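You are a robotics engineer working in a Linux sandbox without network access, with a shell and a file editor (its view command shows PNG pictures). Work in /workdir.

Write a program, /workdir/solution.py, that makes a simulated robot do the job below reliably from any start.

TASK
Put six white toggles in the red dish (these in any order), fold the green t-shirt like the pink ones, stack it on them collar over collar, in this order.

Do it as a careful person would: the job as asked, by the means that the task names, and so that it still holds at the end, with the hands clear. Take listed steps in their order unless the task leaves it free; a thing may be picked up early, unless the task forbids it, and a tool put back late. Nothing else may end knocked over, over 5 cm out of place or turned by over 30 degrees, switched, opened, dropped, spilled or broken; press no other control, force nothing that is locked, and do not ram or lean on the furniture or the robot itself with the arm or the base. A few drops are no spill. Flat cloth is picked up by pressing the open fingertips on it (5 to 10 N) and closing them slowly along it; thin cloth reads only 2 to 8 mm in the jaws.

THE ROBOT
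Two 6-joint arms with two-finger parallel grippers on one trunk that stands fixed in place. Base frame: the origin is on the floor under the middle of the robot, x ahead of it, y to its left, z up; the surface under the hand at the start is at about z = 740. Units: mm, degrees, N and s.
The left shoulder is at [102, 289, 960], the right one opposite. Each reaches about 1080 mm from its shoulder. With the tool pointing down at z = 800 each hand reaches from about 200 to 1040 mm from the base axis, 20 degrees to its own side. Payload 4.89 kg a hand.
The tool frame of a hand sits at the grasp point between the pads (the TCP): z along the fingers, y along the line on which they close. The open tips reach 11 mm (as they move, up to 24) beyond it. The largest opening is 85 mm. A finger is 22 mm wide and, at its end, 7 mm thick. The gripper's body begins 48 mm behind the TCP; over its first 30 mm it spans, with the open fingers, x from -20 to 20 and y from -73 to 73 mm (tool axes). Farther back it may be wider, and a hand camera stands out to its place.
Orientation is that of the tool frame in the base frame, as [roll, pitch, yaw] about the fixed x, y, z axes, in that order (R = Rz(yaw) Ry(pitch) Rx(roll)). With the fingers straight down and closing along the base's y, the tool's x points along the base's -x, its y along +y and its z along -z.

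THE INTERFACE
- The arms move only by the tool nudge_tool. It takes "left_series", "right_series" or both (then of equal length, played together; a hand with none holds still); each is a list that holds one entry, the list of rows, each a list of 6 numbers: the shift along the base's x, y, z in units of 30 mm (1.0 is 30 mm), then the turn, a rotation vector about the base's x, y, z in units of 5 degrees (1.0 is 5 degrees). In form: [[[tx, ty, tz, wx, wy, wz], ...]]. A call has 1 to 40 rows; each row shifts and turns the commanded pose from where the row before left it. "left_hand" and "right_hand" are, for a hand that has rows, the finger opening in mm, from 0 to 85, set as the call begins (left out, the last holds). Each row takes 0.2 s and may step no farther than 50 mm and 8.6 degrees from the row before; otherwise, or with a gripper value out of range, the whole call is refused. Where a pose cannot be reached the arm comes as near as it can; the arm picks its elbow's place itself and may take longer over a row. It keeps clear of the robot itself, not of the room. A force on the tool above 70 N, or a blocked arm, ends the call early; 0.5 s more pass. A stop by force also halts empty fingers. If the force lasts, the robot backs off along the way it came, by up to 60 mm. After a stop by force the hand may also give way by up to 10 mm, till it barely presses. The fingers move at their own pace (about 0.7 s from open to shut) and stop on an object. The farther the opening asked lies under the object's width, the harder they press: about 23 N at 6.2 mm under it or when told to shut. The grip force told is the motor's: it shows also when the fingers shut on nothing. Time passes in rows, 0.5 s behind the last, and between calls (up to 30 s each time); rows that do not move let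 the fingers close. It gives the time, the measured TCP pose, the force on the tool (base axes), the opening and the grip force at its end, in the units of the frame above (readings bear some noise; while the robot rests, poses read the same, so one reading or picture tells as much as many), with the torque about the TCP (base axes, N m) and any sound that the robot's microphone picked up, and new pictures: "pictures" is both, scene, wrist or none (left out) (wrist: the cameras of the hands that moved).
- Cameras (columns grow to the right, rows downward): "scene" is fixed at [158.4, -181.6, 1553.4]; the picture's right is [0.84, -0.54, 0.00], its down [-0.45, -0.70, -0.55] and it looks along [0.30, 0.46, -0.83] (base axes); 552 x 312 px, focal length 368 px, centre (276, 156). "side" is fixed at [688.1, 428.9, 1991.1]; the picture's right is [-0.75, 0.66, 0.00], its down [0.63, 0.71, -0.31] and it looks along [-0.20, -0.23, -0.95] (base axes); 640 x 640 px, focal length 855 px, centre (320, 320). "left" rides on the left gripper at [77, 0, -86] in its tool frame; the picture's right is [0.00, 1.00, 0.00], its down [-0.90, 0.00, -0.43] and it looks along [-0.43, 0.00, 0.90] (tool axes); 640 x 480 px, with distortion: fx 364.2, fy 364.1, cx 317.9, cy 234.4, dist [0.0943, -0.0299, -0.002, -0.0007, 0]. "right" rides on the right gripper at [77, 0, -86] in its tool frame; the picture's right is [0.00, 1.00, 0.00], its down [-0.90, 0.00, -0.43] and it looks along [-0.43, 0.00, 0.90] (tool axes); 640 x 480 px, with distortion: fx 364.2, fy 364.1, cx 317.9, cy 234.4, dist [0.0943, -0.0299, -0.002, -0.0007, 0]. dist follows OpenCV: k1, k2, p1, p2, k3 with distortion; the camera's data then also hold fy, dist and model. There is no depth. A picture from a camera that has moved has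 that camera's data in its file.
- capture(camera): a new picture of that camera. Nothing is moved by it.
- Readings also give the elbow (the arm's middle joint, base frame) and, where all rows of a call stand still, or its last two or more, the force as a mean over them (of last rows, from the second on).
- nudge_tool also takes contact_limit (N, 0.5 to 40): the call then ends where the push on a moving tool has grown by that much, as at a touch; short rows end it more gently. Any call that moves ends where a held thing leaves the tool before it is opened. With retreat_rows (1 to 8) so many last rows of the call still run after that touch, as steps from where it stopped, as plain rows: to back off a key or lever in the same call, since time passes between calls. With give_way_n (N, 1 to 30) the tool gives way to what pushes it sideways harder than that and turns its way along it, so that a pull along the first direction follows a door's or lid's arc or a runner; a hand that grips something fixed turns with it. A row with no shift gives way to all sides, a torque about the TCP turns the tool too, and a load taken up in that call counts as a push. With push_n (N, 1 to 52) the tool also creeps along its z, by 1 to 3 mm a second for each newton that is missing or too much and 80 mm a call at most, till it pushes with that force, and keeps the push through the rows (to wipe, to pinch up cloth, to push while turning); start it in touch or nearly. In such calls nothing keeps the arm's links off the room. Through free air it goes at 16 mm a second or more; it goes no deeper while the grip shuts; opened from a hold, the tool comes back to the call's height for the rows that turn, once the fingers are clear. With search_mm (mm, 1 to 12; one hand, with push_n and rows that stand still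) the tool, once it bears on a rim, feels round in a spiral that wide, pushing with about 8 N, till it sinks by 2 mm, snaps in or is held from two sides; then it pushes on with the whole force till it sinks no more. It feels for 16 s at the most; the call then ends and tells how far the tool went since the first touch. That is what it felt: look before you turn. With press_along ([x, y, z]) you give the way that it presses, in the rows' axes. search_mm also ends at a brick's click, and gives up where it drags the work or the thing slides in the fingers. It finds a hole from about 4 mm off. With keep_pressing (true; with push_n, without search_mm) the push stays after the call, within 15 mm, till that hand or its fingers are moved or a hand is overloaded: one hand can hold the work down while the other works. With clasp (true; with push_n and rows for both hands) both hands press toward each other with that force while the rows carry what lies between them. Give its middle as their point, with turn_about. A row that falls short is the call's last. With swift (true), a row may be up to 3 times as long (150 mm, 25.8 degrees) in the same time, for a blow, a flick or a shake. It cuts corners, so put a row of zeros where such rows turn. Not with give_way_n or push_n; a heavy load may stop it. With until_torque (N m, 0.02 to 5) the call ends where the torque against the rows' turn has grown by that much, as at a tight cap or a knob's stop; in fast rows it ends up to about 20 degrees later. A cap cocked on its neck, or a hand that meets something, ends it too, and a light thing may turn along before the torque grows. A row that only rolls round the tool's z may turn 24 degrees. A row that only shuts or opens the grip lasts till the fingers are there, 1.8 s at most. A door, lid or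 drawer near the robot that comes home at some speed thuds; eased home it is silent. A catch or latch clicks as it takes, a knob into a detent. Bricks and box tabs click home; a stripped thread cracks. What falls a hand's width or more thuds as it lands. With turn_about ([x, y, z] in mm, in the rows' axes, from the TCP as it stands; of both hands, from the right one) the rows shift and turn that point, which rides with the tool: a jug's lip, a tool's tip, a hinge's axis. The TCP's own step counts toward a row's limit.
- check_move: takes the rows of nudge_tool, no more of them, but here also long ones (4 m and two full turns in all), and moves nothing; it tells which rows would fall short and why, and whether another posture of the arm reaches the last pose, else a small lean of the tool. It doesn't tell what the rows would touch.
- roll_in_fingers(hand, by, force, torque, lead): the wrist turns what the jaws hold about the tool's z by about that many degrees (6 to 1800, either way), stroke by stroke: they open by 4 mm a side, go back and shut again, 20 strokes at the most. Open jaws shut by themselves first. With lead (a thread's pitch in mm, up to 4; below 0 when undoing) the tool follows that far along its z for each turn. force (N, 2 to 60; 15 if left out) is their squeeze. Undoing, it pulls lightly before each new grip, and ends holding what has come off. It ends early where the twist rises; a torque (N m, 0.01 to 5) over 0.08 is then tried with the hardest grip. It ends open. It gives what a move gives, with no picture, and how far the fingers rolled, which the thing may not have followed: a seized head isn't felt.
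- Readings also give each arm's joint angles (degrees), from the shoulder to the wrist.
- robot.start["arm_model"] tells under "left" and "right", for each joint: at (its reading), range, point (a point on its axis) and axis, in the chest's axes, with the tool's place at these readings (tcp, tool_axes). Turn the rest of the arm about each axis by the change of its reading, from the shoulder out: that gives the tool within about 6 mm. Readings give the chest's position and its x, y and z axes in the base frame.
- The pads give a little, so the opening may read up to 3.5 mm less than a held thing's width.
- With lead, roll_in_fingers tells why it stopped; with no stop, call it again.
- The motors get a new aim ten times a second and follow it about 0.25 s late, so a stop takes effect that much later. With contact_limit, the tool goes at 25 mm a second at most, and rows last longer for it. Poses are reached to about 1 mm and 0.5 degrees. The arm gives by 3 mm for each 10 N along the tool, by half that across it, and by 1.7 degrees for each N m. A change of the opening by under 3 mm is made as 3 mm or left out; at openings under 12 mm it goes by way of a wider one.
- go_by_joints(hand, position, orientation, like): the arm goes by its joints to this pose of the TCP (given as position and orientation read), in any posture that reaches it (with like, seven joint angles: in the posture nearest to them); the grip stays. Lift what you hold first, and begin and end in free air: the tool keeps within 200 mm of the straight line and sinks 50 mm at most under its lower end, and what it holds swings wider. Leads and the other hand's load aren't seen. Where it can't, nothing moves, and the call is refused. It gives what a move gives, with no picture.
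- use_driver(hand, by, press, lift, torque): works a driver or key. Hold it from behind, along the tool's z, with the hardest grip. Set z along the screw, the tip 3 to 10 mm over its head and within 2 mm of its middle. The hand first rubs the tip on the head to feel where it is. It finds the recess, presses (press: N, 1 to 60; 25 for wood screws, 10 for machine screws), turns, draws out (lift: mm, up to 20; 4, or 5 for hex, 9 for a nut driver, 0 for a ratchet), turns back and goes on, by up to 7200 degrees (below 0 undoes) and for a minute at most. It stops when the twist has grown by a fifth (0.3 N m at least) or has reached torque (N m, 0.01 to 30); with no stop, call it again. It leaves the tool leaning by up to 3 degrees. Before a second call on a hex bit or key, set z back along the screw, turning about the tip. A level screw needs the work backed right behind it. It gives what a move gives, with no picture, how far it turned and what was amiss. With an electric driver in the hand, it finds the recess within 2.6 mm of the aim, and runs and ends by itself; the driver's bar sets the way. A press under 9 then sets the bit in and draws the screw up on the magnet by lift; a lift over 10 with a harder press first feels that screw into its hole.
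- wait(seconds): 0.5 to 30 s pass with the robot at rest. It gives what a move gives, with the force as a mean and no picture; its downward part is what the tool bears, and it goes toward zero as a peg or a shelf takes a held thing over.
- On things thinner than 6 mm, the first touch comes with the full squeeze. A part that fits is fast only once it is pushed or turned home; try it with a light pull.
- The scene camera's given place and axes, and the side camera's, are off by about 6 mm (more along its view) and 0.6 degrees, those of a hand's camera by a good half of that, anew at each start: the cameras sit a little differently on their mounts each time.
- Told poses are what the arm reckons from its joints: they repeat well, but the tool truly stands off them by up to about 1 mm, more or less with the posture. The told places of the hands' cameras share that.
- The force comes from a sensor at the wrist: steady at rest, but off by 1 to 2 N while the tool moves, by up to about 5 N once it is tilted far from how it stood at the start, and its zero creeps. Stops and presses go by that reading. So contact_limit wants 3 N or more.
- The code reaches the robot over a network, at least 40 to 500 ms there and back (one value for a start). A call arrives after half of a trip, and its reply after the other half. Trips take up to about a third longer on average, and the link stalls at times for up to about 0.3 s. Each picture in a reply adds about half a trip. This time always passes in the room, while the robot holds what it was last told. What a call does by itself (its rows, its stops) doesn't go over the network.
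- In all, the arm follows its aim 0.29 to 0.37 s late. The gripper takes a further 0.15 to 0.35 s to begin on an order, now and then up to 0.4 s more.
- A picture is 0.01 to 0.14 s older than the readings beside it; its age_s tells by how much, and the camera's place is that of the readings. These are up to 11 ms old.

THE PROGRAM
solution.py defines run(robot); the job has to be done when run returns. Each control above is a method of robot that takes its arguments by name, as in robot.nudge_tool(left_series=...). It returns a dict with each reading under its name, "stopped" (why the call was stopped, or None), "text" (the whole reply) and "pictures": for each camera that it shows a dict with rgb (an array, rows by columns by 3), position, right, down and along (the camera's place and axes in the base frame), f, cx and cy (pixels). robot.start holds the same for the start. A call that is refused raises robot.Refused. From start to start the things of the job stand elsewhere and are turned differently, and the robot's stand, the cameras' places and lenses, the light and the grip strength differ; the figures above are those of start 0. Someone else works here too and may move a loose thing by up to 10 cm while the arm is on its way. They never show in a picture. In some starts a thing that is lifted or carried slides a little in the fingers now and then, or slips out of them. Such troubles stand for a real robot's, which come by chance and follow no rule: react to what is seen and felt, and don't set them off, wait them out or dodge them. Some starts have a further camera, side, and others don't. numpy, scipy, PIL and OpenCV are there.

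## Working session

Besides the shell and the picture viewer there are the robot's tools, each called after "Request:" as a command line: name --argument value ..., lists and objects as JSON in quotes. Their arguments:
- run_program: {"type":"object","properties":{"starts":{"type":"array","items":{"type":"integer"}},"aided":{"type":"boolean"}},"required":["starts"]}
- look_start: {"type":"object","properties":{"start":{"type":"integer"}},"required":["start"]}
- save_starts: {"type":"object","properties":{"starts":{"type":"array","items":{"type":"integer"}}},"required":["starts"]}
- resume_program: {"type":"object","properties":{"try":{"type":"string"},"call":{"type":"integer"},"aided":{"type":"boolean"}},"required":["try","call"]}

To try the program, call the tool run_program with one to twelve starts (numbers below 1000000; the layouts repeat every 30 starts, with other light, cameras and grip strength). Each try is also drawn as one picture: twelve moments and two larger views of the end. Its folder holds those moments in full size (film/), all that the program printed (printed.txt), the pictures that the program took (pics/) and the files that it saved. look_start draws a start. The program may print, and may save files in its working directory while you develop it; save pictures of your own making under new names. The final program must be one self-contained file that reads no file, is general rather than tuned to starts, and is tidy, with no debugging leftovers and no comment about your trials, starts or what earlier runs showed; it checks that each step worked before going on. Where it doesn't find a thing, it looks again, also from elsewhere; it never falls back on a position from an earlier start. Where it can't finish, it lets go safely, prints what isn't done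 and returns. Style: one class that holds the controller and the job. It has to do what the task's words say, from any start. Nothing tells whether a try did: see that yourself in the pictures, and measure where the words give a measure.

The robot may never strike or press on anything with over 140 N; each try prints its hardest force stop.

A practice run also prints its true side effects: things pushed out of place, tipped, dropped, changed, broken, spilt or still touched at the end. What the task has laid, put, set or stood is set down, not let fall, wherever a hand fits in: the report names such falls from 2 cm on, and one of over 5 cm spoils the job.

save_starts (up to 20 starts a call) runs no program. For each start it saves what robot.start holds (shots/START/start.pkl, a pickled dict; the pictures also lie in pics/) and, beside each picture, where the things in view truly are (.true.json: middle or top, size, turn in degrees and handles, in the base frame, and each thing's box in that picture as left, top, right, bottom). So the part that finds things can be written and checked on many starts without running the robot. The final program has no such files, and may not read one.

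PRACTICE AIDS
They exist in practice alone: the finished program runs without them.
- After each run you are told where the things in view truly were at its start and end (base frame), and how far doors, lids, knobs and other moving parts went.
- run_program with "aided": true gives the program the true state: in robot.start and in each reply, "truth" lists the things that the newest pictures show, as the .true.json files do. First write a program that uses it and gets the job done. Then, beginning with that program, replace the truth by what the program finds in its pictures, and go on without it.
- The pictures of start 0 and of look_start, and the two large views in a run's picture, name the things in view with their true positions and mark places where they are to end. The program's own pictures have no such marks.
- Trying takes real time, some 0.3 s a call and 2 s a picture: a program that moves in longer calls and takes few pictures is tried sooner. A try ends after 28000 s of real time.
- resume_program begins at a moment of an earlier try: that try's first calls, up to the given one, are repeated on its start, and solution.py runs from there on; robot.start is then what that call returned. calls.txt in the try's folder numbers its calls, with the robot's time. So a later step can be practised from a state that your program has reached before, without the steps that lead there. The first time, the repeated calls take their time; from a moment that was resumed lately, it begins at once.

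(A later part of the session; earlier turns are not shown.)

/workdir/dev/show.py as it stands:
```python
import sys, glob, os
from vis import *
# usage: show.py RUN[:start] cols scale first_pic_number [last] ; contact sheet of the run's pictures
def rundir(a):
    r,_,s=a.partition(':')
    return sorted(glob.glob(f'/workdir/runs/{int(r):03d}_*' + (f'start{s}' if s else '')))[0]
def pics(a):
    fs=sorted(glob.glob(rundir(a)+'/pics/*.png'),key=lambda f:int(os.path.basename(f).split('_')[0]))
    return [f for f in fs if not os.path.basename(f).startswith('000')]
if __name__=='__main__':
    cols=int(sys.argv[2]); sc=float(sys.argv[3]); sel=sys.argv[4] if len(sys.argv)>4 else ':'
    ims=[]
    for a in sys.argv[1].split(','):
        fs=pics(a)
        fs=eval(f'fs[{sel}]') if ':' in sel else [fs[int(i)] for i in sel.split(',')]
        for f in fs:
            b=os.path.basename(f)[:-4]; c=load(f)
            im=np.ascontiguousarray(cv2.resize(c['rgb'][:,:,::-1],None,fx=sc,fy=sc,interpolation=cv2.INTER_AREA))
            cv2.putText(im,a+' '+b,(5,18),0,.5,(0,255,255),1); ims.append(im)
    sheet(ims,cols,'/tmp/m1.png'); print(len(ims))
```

Request:
resume_program --try "033_start150" --call 152

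```text
start 150: the program ran to its end; ended at 393 s after 20 calls; force stops 0; side effects: none; picture: runs/040_start150/film.png
truly, at the start (base frame, mm): white toggle middle [515.0, 110.0, 752.0], turned -160.0 degrees; red dish middle [621.0, 434.0, 757.0], turned -89.0 degrees; white toggle middle [445.0, 40.0, 752.0], turned -50.0 degrees; white toggle middle [309.0, 50.0, 752.0], turned -131.0 degrees; white toggle middle [301.0, 175.0, 752.0], turned -87.0 degrees; white toggle middle [464.0, 182.0, 752.0], turned -108.0 degrees; white toggle middle [385.0, 115.0, 752.0], turned -10.0 degrees; green t-shirt middle [445.0, 110.0, 742.0], its own corners (two of the hem, then the upper outer ends) [[240.0, -41.0, 742.0], [240.0, 261.0, 743.0], [546.0, 340.0, 743.0], [546.0, -120.0, 743.0]], the middle of its top edge [625.0, 110.0, 742.0], 100% lying open; folded pink t-shirt middle [353.0, 443.0, 770.0], turned -82.0 degrees; folded pink t-shirt middle [348.0, 439.0, 750.0], turned -84.0 degrees; brown mailer left lid wing middle [530.0, -290.0, 741.0], turned to 0.0 degrees (shut 90.0, open 0.0); brown mailer left back ear middle [442.0, -280.0, 741.0], turned to 0.0 degrees (shut 90.0, open 0.0)
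truly, at the end (base frame, mm): white toggle middle [645.0, 476.0, 753.0], turned -85.0 degrees; red dish middle [621.0, 434.0, 757.0], turned -89.0 degrees; white toggle middle [647.0, 388.0, 753.0], turned -86.0 degrees; white toggle middle [596.0, 476.0, 753.0], turned -85.0 degrees; white toggle middle [597.0, 387.0, 753.0], turned -86.0 degrees; white toggle middle [648.0, 435.0, 753.0], turned -88.0 degrees; white toggle middle [594.0, 434.0, 753.0], turned -87.0 degrees; green t-shirt middle [349.0, 437.0, 792.0], its own corners (two of the hem, then the upper outer ends) [[431.0, 475.0, 790.0], [437.0, 417.0, 792.0], [368.0, 463.0, 788.0], [380.0, 402.0, 801.0]], the middle of its top edge [436.0, 463.0, 790.0], 27% lying open; folded pink t-shirt middle [352.0, 454.0, 770.0], turned -80.0 degrees; folded pink t-shirt middle [348.0, 449.0, 750.0], turned -83.0 degrees; brown mailer left back ear middle [442.0, -280.0, 741.0], turned to 0.0 degrees (shut 90.0, open 0.0); brown mailer back wall middle [443.0, -390.0, 741.0], turned to -0.0 degrees (shut 90.0, open 0.0); brown mailer middle [355.0, -390.0, 741.0], turned -90.0 degrees; brown mailer left outer wall middle [355.0, -270.0, 741.0], turned to -0.0 degrees (shut 90.0, open 0.0); brown mailer left wall top middle [355.0, -235.0, 741.0], turned to 0.0 degrees (shut 90.0, open 0.0); brown mailer left lid wing middle [530.0, -290.0, 741.0], turned to 0.0 degrees (shut 90.0, open 0.0)
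truly, parts that move: brown mailer left lid wing turns from 90 (shut) to 0 (open) degrees: 0 at the start, 0 to 0 on the way, 0 at the end; brown mailer left back ear turns from 90 (shut) to 0 (open) degrees: 0 at the start, 0 to 0 on the way, 0 at the end; brown mailer back wall turns from 90 (shut) to 0 (open) degrees: -0 at the start, -0 to -0 on the way, -0 at the end; brown mailer left outer wall turns from 90 (shut) to 0 (open) degrees: -0 at the start, -0 to -0 on the way, -0 at the end; brown mailer left wall top turns from 90 (shut) to 0 (open) degrees: 0 at the start, 0 to 0 on the way, 0 at the end; brown mailer lid turns from 90 (shut) to 0 (open) degrees: -0 at the start, -0 to -0 on the way, -0 at the end; brown mailer left inner wall turns from 90 (shut) to 0 (open) degrees: 0 at the start, 0 to 0 on the way, 0 at the end
```

```bash
cd /workdir/dev; cat ../runs/039*/printed.txt ../runs/040*/printed.txt; grep -hE "MEAS|3 0 |STOP" ../runs/039*/log.txt ../runs/040*/log.txt | cut -c1-130; python show.py 39,40 5 0.55 1:
```

```text
Traceback (most recent call last):
  File "solution.py", line 801, in run
    try: j.stack()
         ~~~~~~~^^
  File "solution.py", line 727, in stack
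    raise RuntimeError("the shirt does not lie square on the pile")
RuntimeError: the shirt does not lie square on the pile

  350.5 3 0 {'push_n': 8.0} l [401.4, 247.5, 747.1, 9.0, 1.2, -7.1] F 11.5 w 6.4 29.9 
MEAS green [[373.2, 362.8], -10.5, 184.7, 169.3]
  375.4 3 0 {'push_n': 8.0} l [380.8, 435.0, 786.9, -10.4, 1.0, -3.1] F 8.4 w 0.8 25.8 
MEAS green [[382.1, 397.7], 10.2, 187.1, 183.1]
  404.5 3 0 {'push_n': 8.0} l [390.3, 477.8, 785.5, 10.4, 1.0, 7.0] F 9.1 w 4.0 30.1 
MEAS green [[374.3, 420.2], 18.5, 181.5, 214.2]
  433.1 3 0 {'push_n': 8.0} l [379.5, 517.2, 786.6, 18.4, 1.1, 14.3] F 8.3 w 4.0 30.0 
MEAS green [[371.2, 426.5], 20.8, 191.3, 209.4]
  350.5 3 0 {'push_n': 8.0} l [401.4, 247.5, 747.1, 9.0, 1.2, -7.1] F 11.5 w 6.4 29.9 
MEAS green [[357.5, 420.8], 7.0, 191.2, 182.1]
  378.3 3 0 {'push_n': 8.0} l [365.6, 500.5, 789.3, 6.9, 0.9, 9.3] F 7.8 w 4.4 29.8 
MEAS green [[355.2, 438.5], 10.2, 189.8, 187.4]
11
```

View /tmp/m1.png

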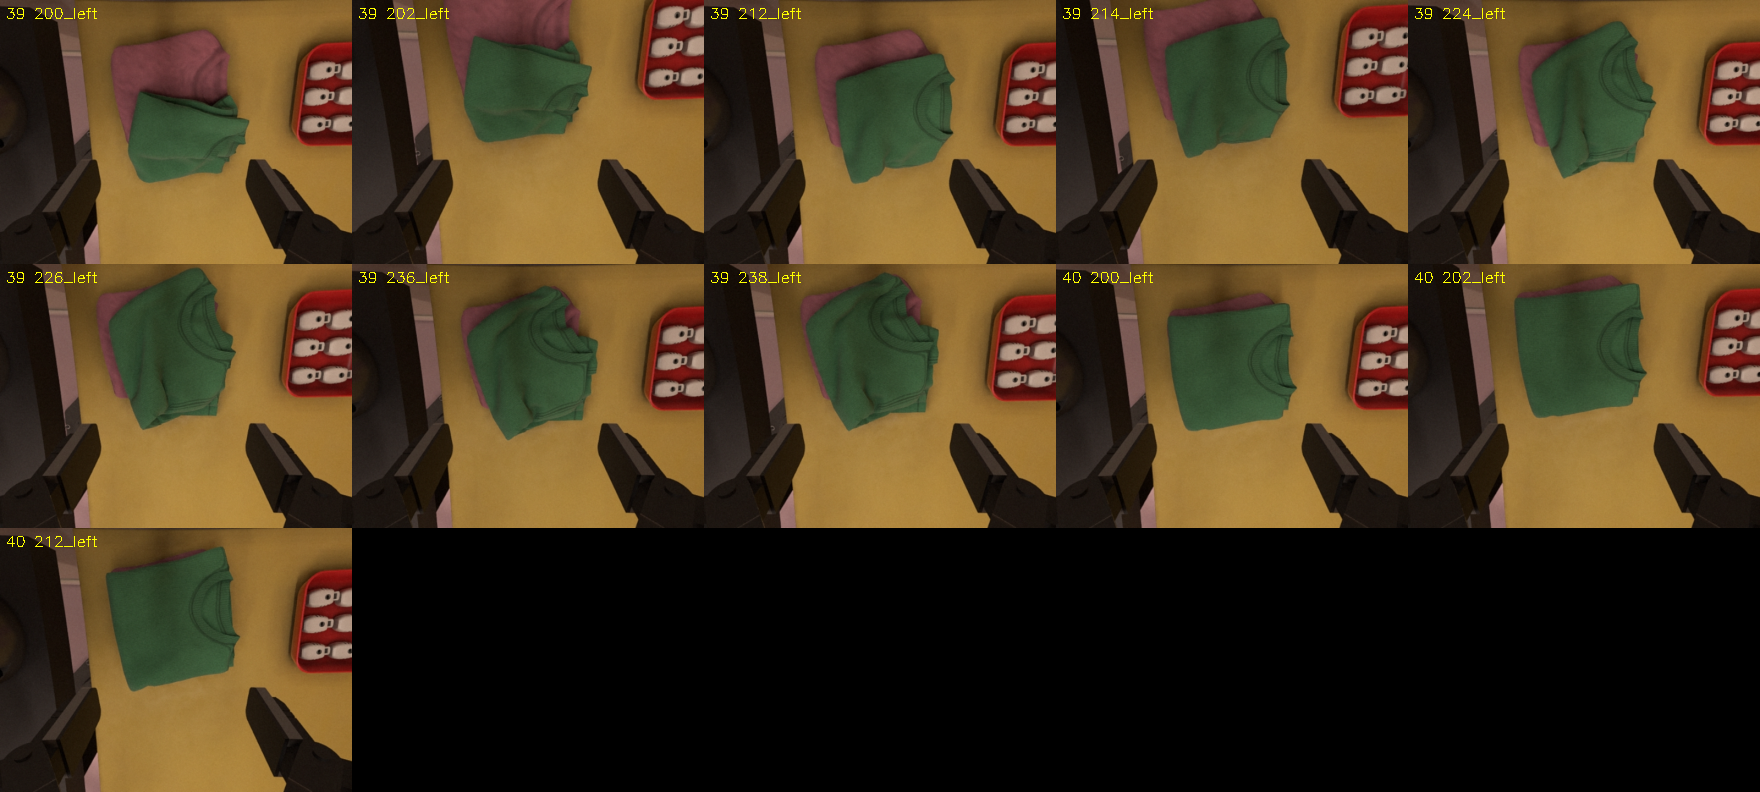

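```bash
cd /workdir; ls; ls dev; wc -l dev/core.py; cat dev/core.py
```

```text
dev
pics
runs
shots
solution.py
start0
an1.py
calib.py
col.py
colstat.py
core.py
core_v1.py
core_v2.py
devtail.py
e1.py
e2.py
e3.py
e4.py
e5.py
e6.py
e7.py
ends.py
fin.py
lib.py
mkres.py
neat.py
off.py
off2.py
off3.py
off4.py
off5.py
pile.py
pk.py
r1.py
r2.py
show.py
sum.sh
t1.py
t2.py
t3.py
turn.py
tw.py
vis.py
740 dev/core.py
"""Puts the toggles in the dish, folds the green T-shirt and stacks it on the pink ones.

The shirt lies on its front, collar away from the robot. Both hands fold its sides in and lay
its collar half on its hem half. The left hand then turns this packet round on the table, with
the open fingers pressed on it, and draws it by its edge onto the pile.

A hand's pose is [x, y, z, yaw, lean_x, lean_y]: the place of the shut fingertips (mm), the turn
about the vertical (0: the fingers close along y) and how far the fingers point along x and y
(degrees). Everything is measured with the left hand's camera.
"""
from collections import namedtuple

import cv2
import numpy as np
from scipy.optimize import least_squares
from scipy.spatial.transform import Rotation

LEFT, RIGHT = "left", "right"
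TABLE = 740.0

# The robot.
DOWN = Rotation.from_euler("y", 180, degrees=True)
TIP = 24.0                  # shut fingertips beyond the TCP
WRIST = 266.0               # from the fingertips back to the wrist's centre
CAMERA = np.array([77.0, 0.0, -86.0])
FINGER_MARKS = np.array([[-11.0, -44.2, 11.0], [-11.0, 44.2, 11.0], [8.6, 48.0, 11.0]])
PARK = np.array([420.0, -330.0, 1000.0, 0.0, 0.0, 0.0])

# Ranges of hue (degrees) and saturation (0 to 255), and the least brightness (of the median).
COLOURS = {
    "green": [((85, 185), (45, 255), 0.3)],
    "pink": [((-50, 0), (65, 125), 0.3)],
    "red": [((-15, 12), (130, 255), 0.3)],
    "table": [((32, 62), (95, 255), 0.55)],
    "colourful": [((-90, 270), (60, 255), 0.0)],
    "white": [((-90, 270), (0, 56), 0.9)],
    "shaded white": [((-8, 70), (0, 90), 0.7), ((-90, 270), (0, 56), 0.7)],
}

# The things.
TOGGLES = 6
TOGGLE_MIDDLE = 12.0        # over what it lies on
TOGGLE_AREA = 1100.0        # as it shows from above; from close by, its sides add a fifth
DISH_FLOOR, DISH_RIM = TABLE + 4, TABLE + 35
PILE_TOP = TABLE + 40

# Cloth is pinched at its edge, with one finger beside it and the other a bite's length on it.
SIDE_OPENING = 42.0
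SIDE_BITE = {LEFT: 25.0, RIGHT: 30.0}       # the left hand takes the cuff, the right one the hem
SIDE_ROUNDING = {LEFT: 12.0, RIGHT: -4.0}   # how far a side's edge ends up inside its fold line
SIDE_SPREAD = 6.0                           # the folded shirt gets that much wider as it settles
SIDE_SWEEP = {LEFT: 55.0, RIGHT: 45.0}
SHOULDER_OPENING, SHOULDER_BITE, SHOULDER_INSET = 46.0, 36.0, 20.0
SHOULDER_SPRING = {LEFT: 8.0, RIGHT: 1.0}   # a shoulder is let go that much short of the hem
TOW_OPENING, TOW_BITE, TOW_LEAN = 54.0, 40.0, 7.0
TOW_OFFSET = 18.0           # the packet is held toward its collar, which keeps its two halves together,
TOW_TWIST = 9.0             # and the hand turns against the swing that this gives it
TOW_LEAD = 28.0             # of the packet's edge over the fingertips, once it is let go
TOW_SWEEP = 23.0            # the stroke that lays that edge flat
TOW_START = 275.0           # from the pile's middle to the packet's
TOW_PATH = ((246, 30), (196, 85), (136, 105), (86, 102), (41, 75), (11, 38), (0, 18))  # to go, height

Box = namedtuple("Box", "centre angle length width")
Toggle = namedtuple("Toggle", "centre angle pixel")


def unit(angle):
    return np.array([np.cos(np.radians(angle)), np.sin(np.radians(angle))])


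def axes(angle):
    """The directions along an angle and to the left of it, as rows."""
    return np.array([unit(angle), unit(angle + 90)])


def wrap(angle, period=360.0, about=0.0):
    """The angle that equals this one, give or take periods, and lies nearest to `about`."""
    return about + (angle - about + period / 2) % period - period / 2


def pose(xy, z, yaw=0.0, lean=(0.0, 0.0)):
    return np.array([xy[0], xy[1], z, yaw, lean[0], lean[1]], float)


def shifted(p, xy=(0.0, 0.0), z=0.0):
    return p + pose(xy, z)


def arc(p, way, radius, flatness, rise, steps):
    """Poses on a flattened half circle from a pose, over and along a way, that ends a little higher."""
    return [shifted(p, (1 - np.cos(t)) * radius * way, flatness * radius * np.sin(t) + rise * t / np.pi)
            for t in np.linspace(0, np.pi, steps + 1)[1:]]


def attitude(p):
    lean = Rotation.from_rotvec([p[5], -p[4], 0], degrees=True)
    return lean * Rotation.from_euler("z", p[3], degrees=True) * DOWN


class Job:
    def __init__(self, robot):
        self.robot = robot
        self.reading = robot.start
        self.shoulder = np.array(robot.start["arm_model"][LEFT]["point"][0][:2])
        self.camera_fix = np.zeros(6)       # shift and turn of the left camera, in the tool's axes
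        self.gains = np.ones(3)             # its white balance
        self.wall = None                    # y of the table's left edge
        self.shirt = self.dish = self.pile = None

    # ------------------------------------------------------------------ moving

    def where(self, hand):
        turn = Rotation.from_euler("xyz", self.reading[hand + "_orientation"], degrees=True)
        fingers = turn.apply([0, 0, 1])
        lean = np.degrees(fingers[:2] / np.sinc(np.arccos(min(-fingers[2], 1)) / np.pi))
        p = pose((0, 0), 0, 0, lean)
        p[3] = -(attitude(p).inv() * turn).as_rotvec(degrees=True)[2]
        p[:3] = np.array(self.reading[hand + "_position"]) + TIP * fingers
        return p

    def width(self, hand):
        return self.reading[hand + "_width"]

    def rows(self, paths, step, turn):
        """The rows that take the hands, in step with each other, through their lists of poses."""
        tracks = {hand: [self.where(hand)] for hand in paths}
        for goals in zip(*paths.values()):
            legs = [np.asarray(goal) - track[-1] for goal, track in zip(goals, tracks.values())]
            count = max(max(np.linalg.norm(leg[:3]) / step, np.linalg.norm(leg[3:]) / turn) for leg in legs)
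            count = max(1, int(np.ceil(count)))
            for leg, track in zip(legs, tracks.values()):
                track.extend([track[-1] + leg * (i + 1) / count for i in range(count)])
        rows = {}
        for hand, track in tracks.items():
            turns = Rotation.concatenate([attitude(p) for p in track])
            tcp = np.array(track)[:, :3] - turns.apply([0, 0, TIP])
            spins = (turns[1:] * turns[:-1].inv()).as_rotvec(degrees=True)
            rows[hand] = np.hstack([np.diff(tcp, axis=0) / 30, spins / 5]).tolist()
        return rows

    def send(self, rows, opening=None, **options):
        """Plays rows, given per hand; returns why they ended early, or None."""
        for first in range(0, len(next(iter(rows.values()))), 40):
            call = {hand + "_series": [r[first:first + 40]] for hand, r in rows.items()}
            if opening is not None:
                call.update({hand + "_hand": float(opening) for hand in rows})
            self.reading = self.robot.nudge_tool(**call, **options)
            if self.reading["stopped"]:
                return self.reading["stopped"]
            if "out of reach" in self.reading["text"]:
                return "a pose is out of reach"
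        return None

    def move(self, paths, opening=None, step=45.0, turn=8.0, **options):
        return self.send(self.rows(paths, step, turn), opening, **options)

    def go(self, *path, **options):
        return self.move({LEFT: path}, **options)

    def hold(self, hands, opening=None, rows=1, **options):
        return self.send({hand: [[0.0] * 6] * rows for hand in hands}, opening, **options)

    def rise(self, hands, height, step=45.0):
        return self.move({hand: [shifted(self.where(hand), z=height)] for hand in hands}, step=step)

    def route(self, goals, height):
        """Paths to poses: straight up, across at no less than a height, and down."""
        paths = {}
        for hand, goal in goals.items():
            up, over = self.where(hand), np.array(goal, float)
            up[2], over[2] = max(up[2], height), max(over[2], height)
            across = [up + (over - up) * f for f in (0, 0.25, 0.5, 0.75, 1)]
            paths[hand] = [self.off_wall(p) if hand == LEFT else p for p in across] + [goal]
        return paths

    def travel(self, goals, height, opening=None):
        stopped = self.move(self.route(goals, height), opening)
        if stopped:
            raise RuntimeError(stopped)

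    def reachable(self, goals):
        rows = self.rows(self.route(goals, TABLE + 90), 300, 45)
        return "short" not in self.robot.check_move(**{hand + "_series": [r] for hand, r in rows.items()})["text"]

    def forearm(self, p):
        """Where the left forearm ends with the hand at a pose."""
        fingers = attitude(p).apply([0, 0, 1])
        wrist = p[:3] - WRIST * fingers
        out = wrist[:2] - self.shoulder
        pan = np.arctan2(out[1], out[0]) + np.arcsin(min(133.3 / np.linalg.norm(out), 1))
        side = np.array([-np.sin(pan), np.cos(pan), 0])
        back = np.cross(side, fingers)
        return wrist + 99.7 * back / np.linalg.norm(back) + 127 * side

    def off_wall(self, p):
        """The pose, leaning as far as keeps the left forearm off the wall and off its shoulder."""
        p = np.array(p, float)
        for _ in range(90):
            end = self.forearm(p)
            if self.wall is not None and end[1] > self.wall - 75:
                p[5] += 1
            elif np.linalg.norm(end - [*self.shoulder, 960]) < 175:
                p[4] -= 1
            else:
                break
        return p

    def press(self, hands, force):
        """Lowers hands that stand just over cloth until they press on it."""
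        for _ in range(8):
            self.hold(hands, rows=3, push_n=force)
            if all(self.reading[hand + "_contact_force"][2] > 0.6 * force for hand in hands):
                return
        raise RuntimeError("the fingers found nothing to press on")

    def pinch(self, goals, opening, force=6.0):
        """Pinches up cloth at poses. Unless every hand has some, all let go again."""
        self.travel(goals, max(goal[2] for goal in goals.values()) + 85, opening)
        self.press(goals, force)
        if self.hold(goals, 0, rows=3, push_n=force):
            self.hold(goals, 0, rows=3, push_n=force)
        if len(self.holding(goals)) == len(goals):
            return True
        self.rise(goals, 5)
        self.hold(goals, 30)
        self.rise(goals, 50, step=15)
        return False

    def holding(self, hands):
        """Those of the hands that have cloth between their fingers."""
        return [hand for hand in hands if 0.7 < self.width(hand) < 18]

    def carry(self, paths, step):
        """Takes pinched cloth along paths; a hand that loses it rises clear and stays behind."""
        while paths and self.move(paths, step=step):
            kept = self.holding(paths)
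            if len(kept) == len(paths):
                raise RuntimeError(self.reading["stopped"] or "a pose is out of reach")
            hand = next(iter(paths))
            done = int(np.argmin([np.linalg.norm((p - self.where(hand))[:3]) for p in paths[hand]]))
            self.rise([hand for hand in paths if hand not in kept], 40)
            paths = {hand: paths[hand][done:] for hand in kept}
        return list(paths)

    def let_go(self):
        """Sets down what the hands hold, and lifts them clear."""
        for hand in (LEFT, RIGHT):
            if self.holding([hand]) or self.reading[hand + "_gripper_force"] > 10:
                here = self.where(hand)
                self.move({hand: [shifted(here, z=TABLE + 5 - here[2])]}, step=5, contact_limit=4)
                self.hold([hand], min(self.width(hand) + 20, 85))
        for hand in (LEFT, RIGHT):
            self.rise([hand], max(TABLE + 160 - self.where(hand)[2], 0), step=15)

    # ------------------------------------------------------------------ seeing

    def snap(self):
        picture = self.robot.capture(camera=LEFT)["pictures"][LEFT]
        return dict(picture, rgb=(picture["rgb"] * self.gains).astype(np.uint8), tool=attitude(self.where(LEFT)))

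    def look(self, xy, height, yaw=0.0, back=13.0, opening=85.0):
        """A picture from a height over a point of the table, with the right hand parked."""
        p = pose((0, 0), 0, yaw, -back * unit(yaw))
        p[:3] = np.array([*xy, TABLE + height]) - attitude(p).apply(CAMERA - [0, 0, TIP])
        goals = {LEFT: self.off_wall(p)}
        if np.linalg.norm((self.where(RIGHT) - PARK)[:3]) > 20:
            goals[RIGHT] = PARK
        self.move(self.route(goals, TABLE + 110), opening)
        return self.snap()

    def rays(self, picture, pixels):
        """The camera's place and the directions of pixels."""
        lens = np.array([[picture["f"], 0, picture["cx"]],
                         [0, picture.get("fy", picture["f"]), picture["cy"]], [0, 0, 1]])
        flat = cv2.undistortPoints(np.asarray(pixels, float).reshape(-1, 1, 2), lens,
                                   np.asarray(picture.get("dist", np.zeros(5)), float))[:, 0]
        rays = flat[:, :1] * picture["right"] + flat[:, 1:] * picture["down"] + picture["along"]
        if "tool" not in picture:
            return picture["position"], rays
        shift, turn = picture["tool"].apply(self.camera_fix.reshape(2, 3))
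        return picture["position"] + shift, Rotation.from_rotvec(turn, degrees=True).apply(rays)

    def on_level(self, picture, pixels, z):
        if not len(pixels):
            return np.zeros((0, 2))
        origin, rays = self.rays(picture, pixels)
        return (origin + rays * (z - origin[2]) / np.minimum(rays[:, 2:], -0.05))[:, :2]

    @staticmethod
    def mask(picture, colour):
        hsv = cv2.cvtColor(cv2.GaussianBlur(picture["rgb"], (0, 0), 0.9), cv2.COLOR_RGB2HSV_FULL)
        hue, saturation, value = wrap(hsv[..., 0] * 360.0 / 256, 360, 90), hsv[..., 1], hsv[..., 2]
        found = np.zeros(hue.shape, np.uint8)
        for hues, saturations, brightness in COLOURS[colour]:
            found |= ((hue >= hues[0]) & (hue <= hues[1]) & (value > brightness * np.median(value))
                      & (saturation >= saturations[0]) & (saturation <= saturations[1]))
        return cv2.morphologyEx(found, cv2.MORPH_OPEN, np.ones((3, 3)))

    def contours(self, picture, colour):
        found, _ = cv2.findContours(self.mask(picture, colour), cv2.RETR_EXTERNAL, cv2.CHAIN_APPROX_NONE)
        return [contour[:, 0] for contour in found if len(contour) > 15]

    def outlines(self, picture, colour, z, least):
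        """The outlines, on a level, of the patches of a colour with a least area; largest first."""
        found = [self.on_level(picture, contour, z) for contour in self.contours(picture, colour)]
        return sorted((o for o in found if self.area(o) > least), key=self.area, reverse=True)
< truncated lines 352-520 >
...asures the dish; returns how many toggles it holds and the hand's pose at a free place."""
        dish, picture = self.measure(self.dish, "red", DISH_RIM, 300, **options)
        if dish.length < dish.width:
            dish = Box(dish.centre, dish.angle + 90, dish.width, dish.length)
        self.dish, level = dish, DISH_FLOOR + TOGGLE_MIDDLE
        count = sum(max(1, round(self.area(o) / TOGGLE_AREA)) for o in self.outlines(picture, "shaded white", level, 450)
                    if self.inside(dish, o, 5).all())
        red, yaw = self.points(picture, "red", level), wrap(dish.angle + 90, 180, 20)
        places = [dish.centre + np.array([a, b]) @ axes(dish.angle) for a in (-40, 40, 0) for b in (-25, 25)]
        bare = np.array([self.inside(Box(place, dish.angle, 30, 40), red).sum() for place in places])
        return count, self.off_wall(pose(places[np.argmax(bare >= 0.8 * bare.max())], DISH_FLOOR + 2, yaw))

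    def dish_moved(self):
        """Whether the table shows where the dish was."""
        picture = self.snap()
        return self.inside(self.dish, self.points(picture, "table", DISH_RIM), -9).sum() > 150

    def pick_toggle(self, toggle, lengthwise):
        level = PILE_TOP if self.inside(self.pile, toggle.centre) else TABLE
        turn, opening = (90, 70) if lengthwise else (0, 50)
        for _ in range(3):
            above = self.off_wall(pose(toggle.centre, level + 70, wrap(toggle.angle + turn, 180, 10)))
            stopped = self.move(self.route({LEFT: above}, TABLE + 70), opening)
            near = self.toggles(self.snap(), True, level)
            if stopped or not near:
                return False
            toggle = min(near, key=lambda t: np.linalg.norm(t.centre - above[:2]))
            if np.linalg.norm(toggle.centre - above[:2]) < 12:
                break
        else:
            return False
        grip = self.off_wall(pose(toggle.centre, level + 5, wrap(toggle.angle + turn, 180, above[3])))
        grip[2] += opening / 2 * abs(attitude(grip).apply([0, 1, 0])[2])
        self.go(shifted(grip, z=28))
        self.go(grip, step=5, contact_limit=6)
        if self.where(LEFT)[2] < grip[2] + 5:
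            self.hold([LEFT], 0)
            if self.width(LEFT) > 12:
                return True
            self.hold([LEFT], opening)
        self.rise([LEFT], 60)
        return False

    def place_toggle(self, place):
        """Takes the held toggle low over the table to a place in the dish and sets it down."""
        for tries_left in (3, 2, 1, 0):
            place = shifted(place, z=22 * np.sin(np.radians(np.linalg.norm(place[4:]))))
            up, over = self.where(LEFT), shifted(place, z=DISH_RIM + 10 - DISH_FLOOR)
            up[2] = max(DISH_RIM + 12, up[2] + 15)
            self.go(*[self.off_wall(up + (over - up) * f) for f in np.linspace(0, 1, 6)])
            if self.width(LEFT) < 12:
                return
            if not (tries_left and self.dish_moved()):
                self.go(place, step=5, contact_limit=4)
                if not tries_left or self.where(LEFT)[2] < place[2] + 14:
                    break
            place = self.see_dish(opening=None)[1]
        self.hold([LEFT], max(self.width(LEFT), 20) + 7)
        back = self.where(LEFT)
        back[:3] -= attitude(back).apply([0, 0, 55])
        self.go(back)

    def clear_toggles(self):
        """Puts loose toggles in the dish till it holds them all and the shirt is bare."""
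        failures = 0
        for _ in range(TOGGLES + 10):
            count, place = self.see_dish()
            centre = self.shirt.centre
            views = [(centre - (50, 0), 520)]
            if count < TOGGLES:
                views += [(self.dish.centre - (50, 130), 480, -90), (centre + (150, 0), 450), (centre - (0, 100), 450, -90),
                          (self.pile.centre - (0, 40), 450, -90, 25), (centre - (50, 0), 380, 60)]
            loose = next(filter(None, (self.toggles(self.look(*view)) for view in views)), [])
            if count >= TOGGLES:
                loose = [toggle for toggle in loose if self.inside(self.shirt, toggle.centre)]
            if not loose:
                if count < TOGGLES:
                    print(f"Not done: only {count} toggles show in the dish, and no other was found.")
                return
            loose.sort(key=lambda toggle: np.linalg.norm(toggle.centre - self.dish.centre))
            if self.pick_toggle(loose[failures % len(loose)], lengthwise=failures % 3 == 2):
                failures = 0
                self.place_toggle(place)
            else:
                failures += 1
        raise RuntimeError("a toggle could not be picked up")

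    # ------------------------------------------------------------------ folding

    def room_needed(self):
        """The least drag of the shirt, right and ahead, that brings all its folds into both arms' reach."""
        frame, yaw = axes(self.shirt.angle), self.shirt.angle
        ahead, aside = self.shirt.length / 2, self.shirt.width / 2
        stations = [((ahead / 2, aside, 0), (-ahead, aside * 2 / 3, 0)),
                    ((ahead, 68, -90), (ahead, -68, 90)), ((-ahead, 68, -90), (-ahead, -68, 90))]
        for drag in (np.array([slant, -1]) @ frame * way for way in range(0, 220, 20) for slant in (0.4, 0)):
            middle = self.shirt.centre + drag + 25 * frame[1]
            if all(self.reachable({hand: pose(middle + np.array([u, v]) @ frame, TABLE, yaw + turn)
                                   for hand, (u, v, turn) in zip((LEFT, RIGHT), station)}) for station in stations):
                return drag
        raise RuntimeError("the arms cannot reach the shirt")

    def fold_side(self, side, width, drag=(0.0, 0.0)):
        """Folds a side (-1 right, 1 left) in till the body has a width, after a drag by that side."""
        for attempt in range(5):
            outline = self.see_shirt()
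            up, out = axes(self.shirt.angle) * [[1], [side]]
            u, v = outline @ up, outline @ out
            hem = np.percentile(u, 2)
            body = (u > hem + 15) & (u < hem + 180)
            edge = np.percentile(v[body], 25) + width
            cuff = np.argsort(np.where(u > hem + 200, v, -np.inf))[-4:]
            ends = {LEFT: (u[cuff].mean() + 2, v[cuff].mean()), RIGHT: (hem + 15, np.percentile(v[u < hem + 60], 92))}
            ends = {hand: end for hand, end in ends.items() if end[1] - edge > 35}
            if not ends:
                return
            deeper = 4 * attempt
            opening = SIDE_OPENING + deeper
            held = {hand: b - SIDE_BITE[hand] - deeper for hand, (_, b) in ends.items()}
            goals = {hand: pose(ends[hand][0] * up + (held[hand] + opening / 2) * out, TABLE + 4, self.shirt.angle,
                                -1.5 * out) for hand in ends}
            if not self.pinch(goals, opening):
                continue
            if np.any(drag):
                self.carry({hand: [shifted(goal, 10 * out, 12), shifted(goal, drag, 12)] for hand, goal in goals.items()}, 15)
                goals = {hand: shifted(goal, drag) for hand, goal in goals.items()}
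                self.shirt, drag = self.shirt._replace(centre=self.shirt.centre + drag), (0.0, 0.0)
            paths = {}
            for hand in self.holding(goals):
                radius = max(held[hand] - edge - SIDE_ROUNDING[hand], 10)
                paths[hand] = arc(goals[hand], -out, radius, 0.85, 15 if hand == RIGHT else 17 + 2 * side, 20)
            hands = self.carry(paths, 25)
            if hands:
                self.hold(hands, 24)
                self.move({hand: [shifted(paths[hand][-1], -SIDE_SWEEP[hand] * out)] for hand in hands}, step=8)
        raise RuntimeError("a side of the shirt could not be folded in")

    def hem_shift(self, expected):
        """How far the middle of the hem, seen past the raised shoulders, lies from where it is expected."""
        outlines = self.outlines(self.snap(), "green", TABLE + 8, 3000)
        if not outlines:
            return np.zeros(2)
        frame = axes(self.shirt.angle)
        u, v = ((outlines[0] - expected) @ frame.T).T
        end = u < u.min() + 25
        shift = np.array([np.median(u[end]), np.percentile(v[end], [3, 97]).mean()])
        return shift @ frame if np.ptp(v[end]) > 0.8 * self.pile.width and abs(shift).max() < 40 else np.zeros(2)

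    def fold_half(self):
        """Lays the collar half on the hem half, with a hand at each shoulder."""
        for attempt in range(4):
            outline = self.see_shirt(z=TABLE + 6)
            if self.shirt.length < 1.3 * self.pile.length:
                return
            up, across = axes(self.shirt.angle)
            u, v = outline @ up, outline @ across
            sides = np.percentile(v[u > u.max() - 80], [15, 85])
            middle, aside = sides.mean(), max(np.ptp(sides) / 2 - SHOULDER_INSET, 64)
            opening = SHOULDER_OPENING + 5 * attempt
            hem = np.percentile(u, 2) + opening / 2         # the closing fingers draw the shirt along
            goals, arcs = {}, {}
            for hand, side in ((LEFT, 1), (RIGHT, -1)):
                held = u[abs(v - middle - side * aside) < 6].max() - SHOULDER_BITE - 5 * attempt
                goals[hand] = pose((held + opening / 2) * up + (middle + side * aside) * across, TABLE + 7,
                                   self.shirt.angle - 90 * side, -3 * up)
                radius = (held + opening / 2 - (hem + u.max() - held + SHOULDER_SPRING[hand])) / 2
                arcs[hand] = arc(goals[hand], -up, radius, 0.75, 18, 26)
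            hands = self.pinch(goals, opening) and self.carry({hand: arcs[hand][:17] for hand in arcs}, 45)
            if not hands:
                continue
            shift = self.hem_shift(hem * up + middle * across)
            paths = {hand: [shifted(p, shift * min(i / 6, 1)) for i, p in enumerate(arcs[hand][17:], 1)] for hand in hands}
            hands = self.carry(paths, 45)
            if hands:
                self.hold(hands, 24)
                self.move({hand: [shifted(paths[hand][-1], z=7), shifted(paths[hand][-1], -50 * up, 12)] for hand in hands},
                          step=8)
        raise RuntimeError("the shirt could not be folded in half")

    def fold(self):
        outline = self.see_shirt()
        u, v = (outline @ axes(self.shirt.angle).T).T
        body = np.ptp(np.percentile(v[(u > u.min() + 25) & (u < u.min() + 180)], [25, 75]))
        width = self.pile.width - SIDE_SPREAD
        self.fold_side(-1, (body + width) / 2, self.room_needed())
        self.fold_side(1, width)
        self.fold_half()

    # ------------------------------------------------------------------ stacking

    def slide(self, shift, turn):
        """Presses the open fingers on the packet and slides and turns it on the table."""
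        self.travel({LEFT: pose(self.shirt.centre, TABLE + 1, -turn / 2)}, TABLE + 70, 80)
        self.press([LEFT], 5)
        start, change = self.where(LEFT), pose(shift, 0, 1.02 * turn)
        off_edge = (30.0 if abs(turn) > 45 else 0.0, 0.0)
        self.go(*[shifted(start + change * f, off_edge) for f in (0.2, 0.8)], start + change, step=12, turn=7, push_n=5)
        self.rise([LEFT], 60)
        self.shirt = self.shirt._replace(centre=self.shirt.centre + shift)

    def see_pile(self):
        """Measures the pile; returns the angle toward its collar."""
        self.pile, picture = self.measure(self.pile, "pink", PILE_TOP - 10, 370)
        return self.collar(picture, "pink", self.pile, PILE_TOP - 10)

    def line_up(self, collar):
        """Brings the packet, whose collar lies toward about an angle, beside the pile and turns it
        like the pile; returns where its collar lies then."""
        for _ in range(5):
            goal = self.see_pile()
            self.see_shirt(330, TABLE + 12)
            shift = self.pile.centre - TOW_START * unit(self.pile.angle + 90) - self.shirt.centre
            turn = wrap(goal - wrap(self.shirt.angle, 180, collar), 360, 90)
            if np.linalg.norm(shift) < 10 and abs(turn) < 3.5:
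                return goal
            self.slide(shift, turn)
            collar = goal
        raise RuntimeError("the folded shirt could not be lined up with the pile")

    def tow(self, collar, width):
        """Draws the packet by its left edge onto the pile: high enough to leave the pile in place,
        and low enough for its other edge to stay supported, so that the fold there keeps."""
        packet, pile = self.shirt, self.pile
        ahead, offset = unit(pile.angle + 90), TOW_OFFSET * unit(collar)
        xy = packet.centre + offset + (packet.width / 2 - TOW_BITE + TOW_OPENING / 2) * ahead
        level = PILE_TOP if self.inside(pile, xy, TOW_OPENING) else TABLE
        if not self.pinch({LEFT: self.off_wall(pose(xy, level + 6, packet.angle, -TOW_LEAN * ahead))}, TOW_OPENING, 8.0):
            return
        end = pile.centre + offset + (width / 2 - TOW_LEAD) * ahead
        yaw = pile.angle - TOW_TWIST * unit(collar) @ unit(pile.angle)
        path = [self.off_wall(pose(end - to_go * ahead, PILE_TOP + min(height, width - 82), yaw))
                for to_go, height in TOW_PATH if level == TABLE or to_go < max((end - xy) @ ahead, 20)]
        if self.carry({LEFT: path}, 14):
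            self.hold([LEFT], 30)
            over = shifted(self.where(LEFT), z=7)
            self.go(over, self.off_wall(shifted(over, TOW_SWEEP * ahead)), step=5)
            self.rise([LEFT], 60, step=10)

    def stack(self):
        collar, to_go = self.shirt.angle + 180, np.inf
        for _ in range(4):
            if to_go > self.pile.width + 40:
                collar = self.line_up(collar)
                width = self.shirt.width
            self.tow(collar, width)
            self.shirt, picture = self.measure(self.pile, "green", PILE_TOP + 10, 370)
            off = axes(self.pile.angle) @ (self.pile.centre - self.shirt.centre)
            to_go = off[1]
            if to_go < 18:
                break
        edges = abs(off) + abs(np.subtract(self.shirt[2:], self.pile[2:])) / 2
        if edges.max() > 25 or abs(wrap(self.collar(picture, "green", self.shirt, PILE_TOP + 10) - collar)) > 10:
            raise RuntimeError("the shirt does not lie square on the pile")

    # ------------------------------------------------------------------ the job

    def do(self):
        steps = [(self.survey, "finding the things"), (self.clear_toggles, "putting the toggles in the dish"),
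                 (self.fold, "folding the shirt"), (self.stack, "stacking it on the pile")]
        for number, (step, _) in enumerate(steps):
            try:
                step()
            except (RuntimeError, self.robot.Refused) as trouble:
                print(f"Not done: {', '.join(name for _, name in steps[number:])} ({trouble}).")
                self.let_go()
                return
```

```bash
cd /workdir; sed -n 348,525p dev/core.py
```

```text
        for first, pick in ((130, np.max), (390, np.min)):
            count, labels, stats, _ = cv2.connectedComponentsWithStats(dark[260:390, first:first + 120])
            if count < 2:
                return None
            rows, columns = np.nonzero(labels == 1 + np.argmax(stats[1:, cv2.CC_STAT_AREA]))
            inner.append((pick(columns) + first, rows.min() + 295))
            tops.append(rows.min() + 260)
        if min(tops) <= 262 or abs(tops[0] - tops[1]) > 8:
            return None
        return inner + [(inner[1][0] + 25, np.mean(tops))]

    def balance(self, picture):
        """Sets the white balance by the bright things that lie on the shirt."""
        shirt = max(self.contours(picture, "green"), key=len)
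        green = self.mask(picture, "green")
        holes = cv2.erode(cv2.fillPoly(np.zeros_like(green), [shirt], 1) & (1 - green), np.ones((3, 3)))
        colours = picture["rgb"][holes > 0]
        colours = colours[colours.min(axis=1) > np.median(picture["rgb"][green > 0].max(axis=1))]
        if len(colours) > 100:
            white = np.median(colours, axis=0)
            self.gains = np.maximum(white.min() / white, 0.7)

    def calibrate(self, first, second):
        """Corrects the camera's place and aim by the fingertips and by toggles seen from two sides."""
        tips = [(picture, self.fingertips(picture)) for picture in (first, second)]
        tips = [(picture, pixels) for picture, pixels in tips if pixels]
        others = self.toggles(second)
        pairs = np.array([(a.pixel, b.pixel) for a in self.toggles(first) for b in others
                          if np.linalg.norm(a.centre - b.centre) < 28]).reshape(-1, 2, 2)

        def misses(fix):
            self.camera_fix = fix
            found = [fix / [5, 5, 5, 0.5, 0.5, 0.3]]
            for picture, pixels in tips:
                view = np.array([picture["right"], picture["down"], picture["along"]])
                marks = picture["tool"].apply(FINGER_MARKS - CAMERA - fix[:3]) @ view.T
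                seen = self.rays(picture, pixels)[1] @ view.T
                off = marks[:, :2] / marks[:, 2:] - seen[:, :2] / seen[:, 2:]
                found.append(picture["f"] * off[[0, 1, 2], [0, 0, 1]])
            level = TABLE + TOGGLE_MIDDLE
            found.append((self.on_level(first, pairs[:, 0], level) - self.on_level(second, pairs[:, 1], level)).ravel())
            return np.concatenate(found)

        self.camera_fix = least_squares(misses, np.zeros(6), loss="soft_l1", f_scale=2).x

    def survey(self):
        """Finds the shirt, the wall behind the table's left edge, the dish and the pile."""
        seen = [o for p in self.robot.start["pictures"].values() for o in self.outlines(p, "green", TABLE, 15000)]
        guesses = [self.box(max(seen, key=self.area)).centre] if seen else []
        guesses += [self.where(LEFT)[:2] + offset for offset in ((0, -250), (150, -350), (-50, -450))]
        outline, picture = self.find("green", TABLE, 30000, [(g - (50, 0), 520) for g in guesses])
        self.shirt = self.box(outline)
        self.balance(picture)
        self.calibrate(self.snap(), self.look(self.shirt.centre - (30, -40), 520, -90))
        for offset in ((70, 250), (150, 280), (0, 280), (100, 150)):
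            picture = self.look(self.shirt.centre + offset, 520, -90, 25)
            tables = self.outlines(picture, "table", TABLE, 5000)
            if tables:
                self.wall = np.percentile(np.vstack(tables)[:, 1], 97)
            self.dish = self.dish or self.spot(picture, "red", DISH_RIM)
            self.pile = self.pile or self.spot(picture, "pink", PILE_TOP - 10)
            if self.wall and self.dish and self.pile:
                return
        raise RuntimeError("the dish, the pile or the table's edge was not found")

    def spot(self, picture, colour, z):
        """The box of a thing of a colour, about a hand long, on the table near the shirt."""
        for box in map(self.box, self.outlines(picture, colour, z, 8000)):
            if max(box.length, box.width) < 260 and np.linalg.norm(box.centre - self.shirt.centre) < 620:
                return box
        return None

    def measure(self, box, colour, z, height, **options):
        """A thing's box, and the picture, from straight over it; it is followed if it was moved."""
        for _ in range(3):
            views = [(box.centre + (0, 20), height, -90), (box.centre - (0, 100), 560, -90, 25)]
            outline, picture = self.find(colour, z, 5000, views, **options)
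            box, before = self.box(outline), box
            if np.linalg.norm(box.centre - before.centre) < 12:
                break
        return box, picture

    def collar(self, picture, colour, box, z):
        """The angle, of the two along a folded shirt, toward the end where the collar's seams show."""
        grey = np.log1p(picture["rgb"].mean(axis=2))
        seams = abs(cv2.GaussianBlur(grey, (0, 0), 1.5) - cv2.GaussianBlur(grey, (0, 0), 5))
        cloth = self.mask(picture, colour) > 0
        points = self.on_level(picture, np.argwhere(cloth)[:, ::-1], z)
        ends = [Box(box.centre + (box.length / 2 - 50) * unit(a), a, 50, 100) for a in (box.angle, box.angle + 180)]
        return max(ends, key=lambda end: seams[cloth][self.inside(end, points)].sum()).angle

    def see_shirt(self, height=520, z=TABLE + 3):
        views = [(self.shirt.centre - (0.1 * height, 0), height), (self.shirt.centre - (80, 0), height + 100)]
        outline, _ = self.find("green", z, 12000, views)
        self.shirt = self.box(outline)
        return outline

    # ------------------------------------------------------------------ toggles

    def toggles(self, picture, close=False, level=TABLE):
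        """The toggles that a picture shows outside the dish."""
        colour, area = ("shaded white", 1.2 * TOGGLE_AREA) if close else ("white", TOGGLE_AREA)
        colourful, found = self.mask(picture, "colourful"), []
        for contour in self.contours(picture, colour):
            middle = contour.mean(axis=0)
            around = np.clip(middle + 1.6 * (contour - middle), 0, np.array(colourful.shape[::-1]) - 1).astype(int)
            count = round(self.area(self.on_level(picture, contour, level + TOGGLE_MIDDLE)) / area + 0.05)
            if not 1 <= count <= 3 or colourful[around[:, 1], around[:, 0]].mean() < 0.6:
                continue
            filled = cv2.fillPoly(np.zeros_like(colourful), [contour], 1)
            pixels = np.argwhere(filled)[:, ::-1]
            points = self.on_level(picture, pixels, level + TOGGLE_MIDDLE)
            _, labels, _ = cv2.kmeans(points.astype(np.float32), count, None, (cv2.TERM_CRITERIA_MAX_ITER, 20, 0),
                                      3, cv2.KMEANS_PP_CENTERS)
            for part in labels.T == np.arange(count)[:, None]:
                spread, ways = np.linalg.eigh(np.cov(points[part].T))
                if 3.5 < np.sqrt(spread[0]) and 8 < np.sqrt(spread[1]) < 18:
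                    angle = np.degrees(np.arctan2(ways[1, 1], ways[0, 1]))
                    found.append(Toggle(points[part].mean(axis=0), angle, pixels[part].mean(axis=0)))
        return [toggle for toggle in found if self.is_loose(toggle.centre)]

    def is_loose(self, xy):
        if self.dish and (self.inside(self.dish, xy) or xy[1] > self.wall):
            return False
        return np.linalg.norm(xy - self.shirt.centre) < 650 and xy[1] > self.shirt.centre[1] - 320

    def see_dish(self, **options):
        """Measures the dish; returns how many toggles it holds and the hand's pose at a free place."""
        dish, picture = self.measure(self.dish, "red", DISH_RIM, 300, **options)
        if dish.length < dish.width:
            dish = Box(dish.centre, dish.angle + 90, dish.width, dish.length)
        self.dish, level = dish, DISH_FLOOR + TOGGLE_MIDDLE
        count = sum(max(1, round(self.area(o) / TOGGLE_AREA)) for o in self.outlines(picture, "shaded white", level, 450)
                    if self.inside(dish, o, 5).all())
        red, yaw = self.points(picture, "red", level), wrap(dish.angle + 90, 180, 20)
        places = [dish.centre + np.array([a, b]) @ axes(dish.angle) for a in (-40, 40, 0) for b in (-25, 25)]
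        bare = np.array([self.inside(Box(place, dish.angle, 30, 40), red).sum() for place in places])
        return count, self.off_wall(pose(places[np.argmax(bare >= 0.8 * bare.max())], DISH_FLOOR + 2, yaw))

    def dish_moved(self):
        """Whether the table shows where the dish was."""
        picture = self.snap()
        return self.inside(self.dish, self.points(picture, "table", DISH_RIM), -9).sum() > 150

    def pick_toggle(self, toggle, lengthwise):
        level = PILE_TOP if self.inside(self.pile, toggle.centre) else TABLE
        turn, opening = (90, 70) if lengthwise else (0, 50)
        for _ in range(3):
            above = self.off_wall(pose(toggle.centre, level + 70, wrap(toggle.angle + turn, 180, 10)))
            stopped = self.move(self.route({LEFT: above}, TABLE + 70), opening)
            near = self.toggles(self.snap(), True, level)
            if stopped or not near:
                return False
            toggle = min(near, key=lambda t: np.linalg.norm(t.centre - above[:2]))
            if np.linalg.norm(toggle.centre - above[:2]) < 12:
                break
        else:
            return False
        grip = self.off_wall(pose(toggle.centre, level + 5, wrap(toggle.angle + turn, 180, above[3])))
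        grip[2] += opening / 2 * abs(attitude(grip).apply([0, 1, 0])[2])
        self.go(shifted(grip, z=28))
        self.go(grip, step=5, contact_limit=6)
        if self.where(LEFT)[2] < grip[2] + 5:
            self.hold([LEFT], 0)
            if self.width(LEFT) > 12:
                return True
            self.hold([LEFT], opening)
        self.rise([LEFT], 60)
        return False

    def place_toggle(self, place):
        """Takes the held toggle low over the table to a place in the dish and sets it down."""
        for tries_left in (3, 2, 1, 0):
            place = shifted(place, z=22 * np.sin(np.radians(np.linalg.norm(place[4:]))))
            up, over = self.where(LEFT), shifted(place, z=DISH_RIM + 10 - DISH_FLOOR)
            up[2] = max(DISH_RIM + 12, up[2] + 15)
            self.go(*[self.off_wall(up + (over - up) * f) for f in np.linspace(0, 1, 6)])
            if self.width(LEFT) < 12:
```

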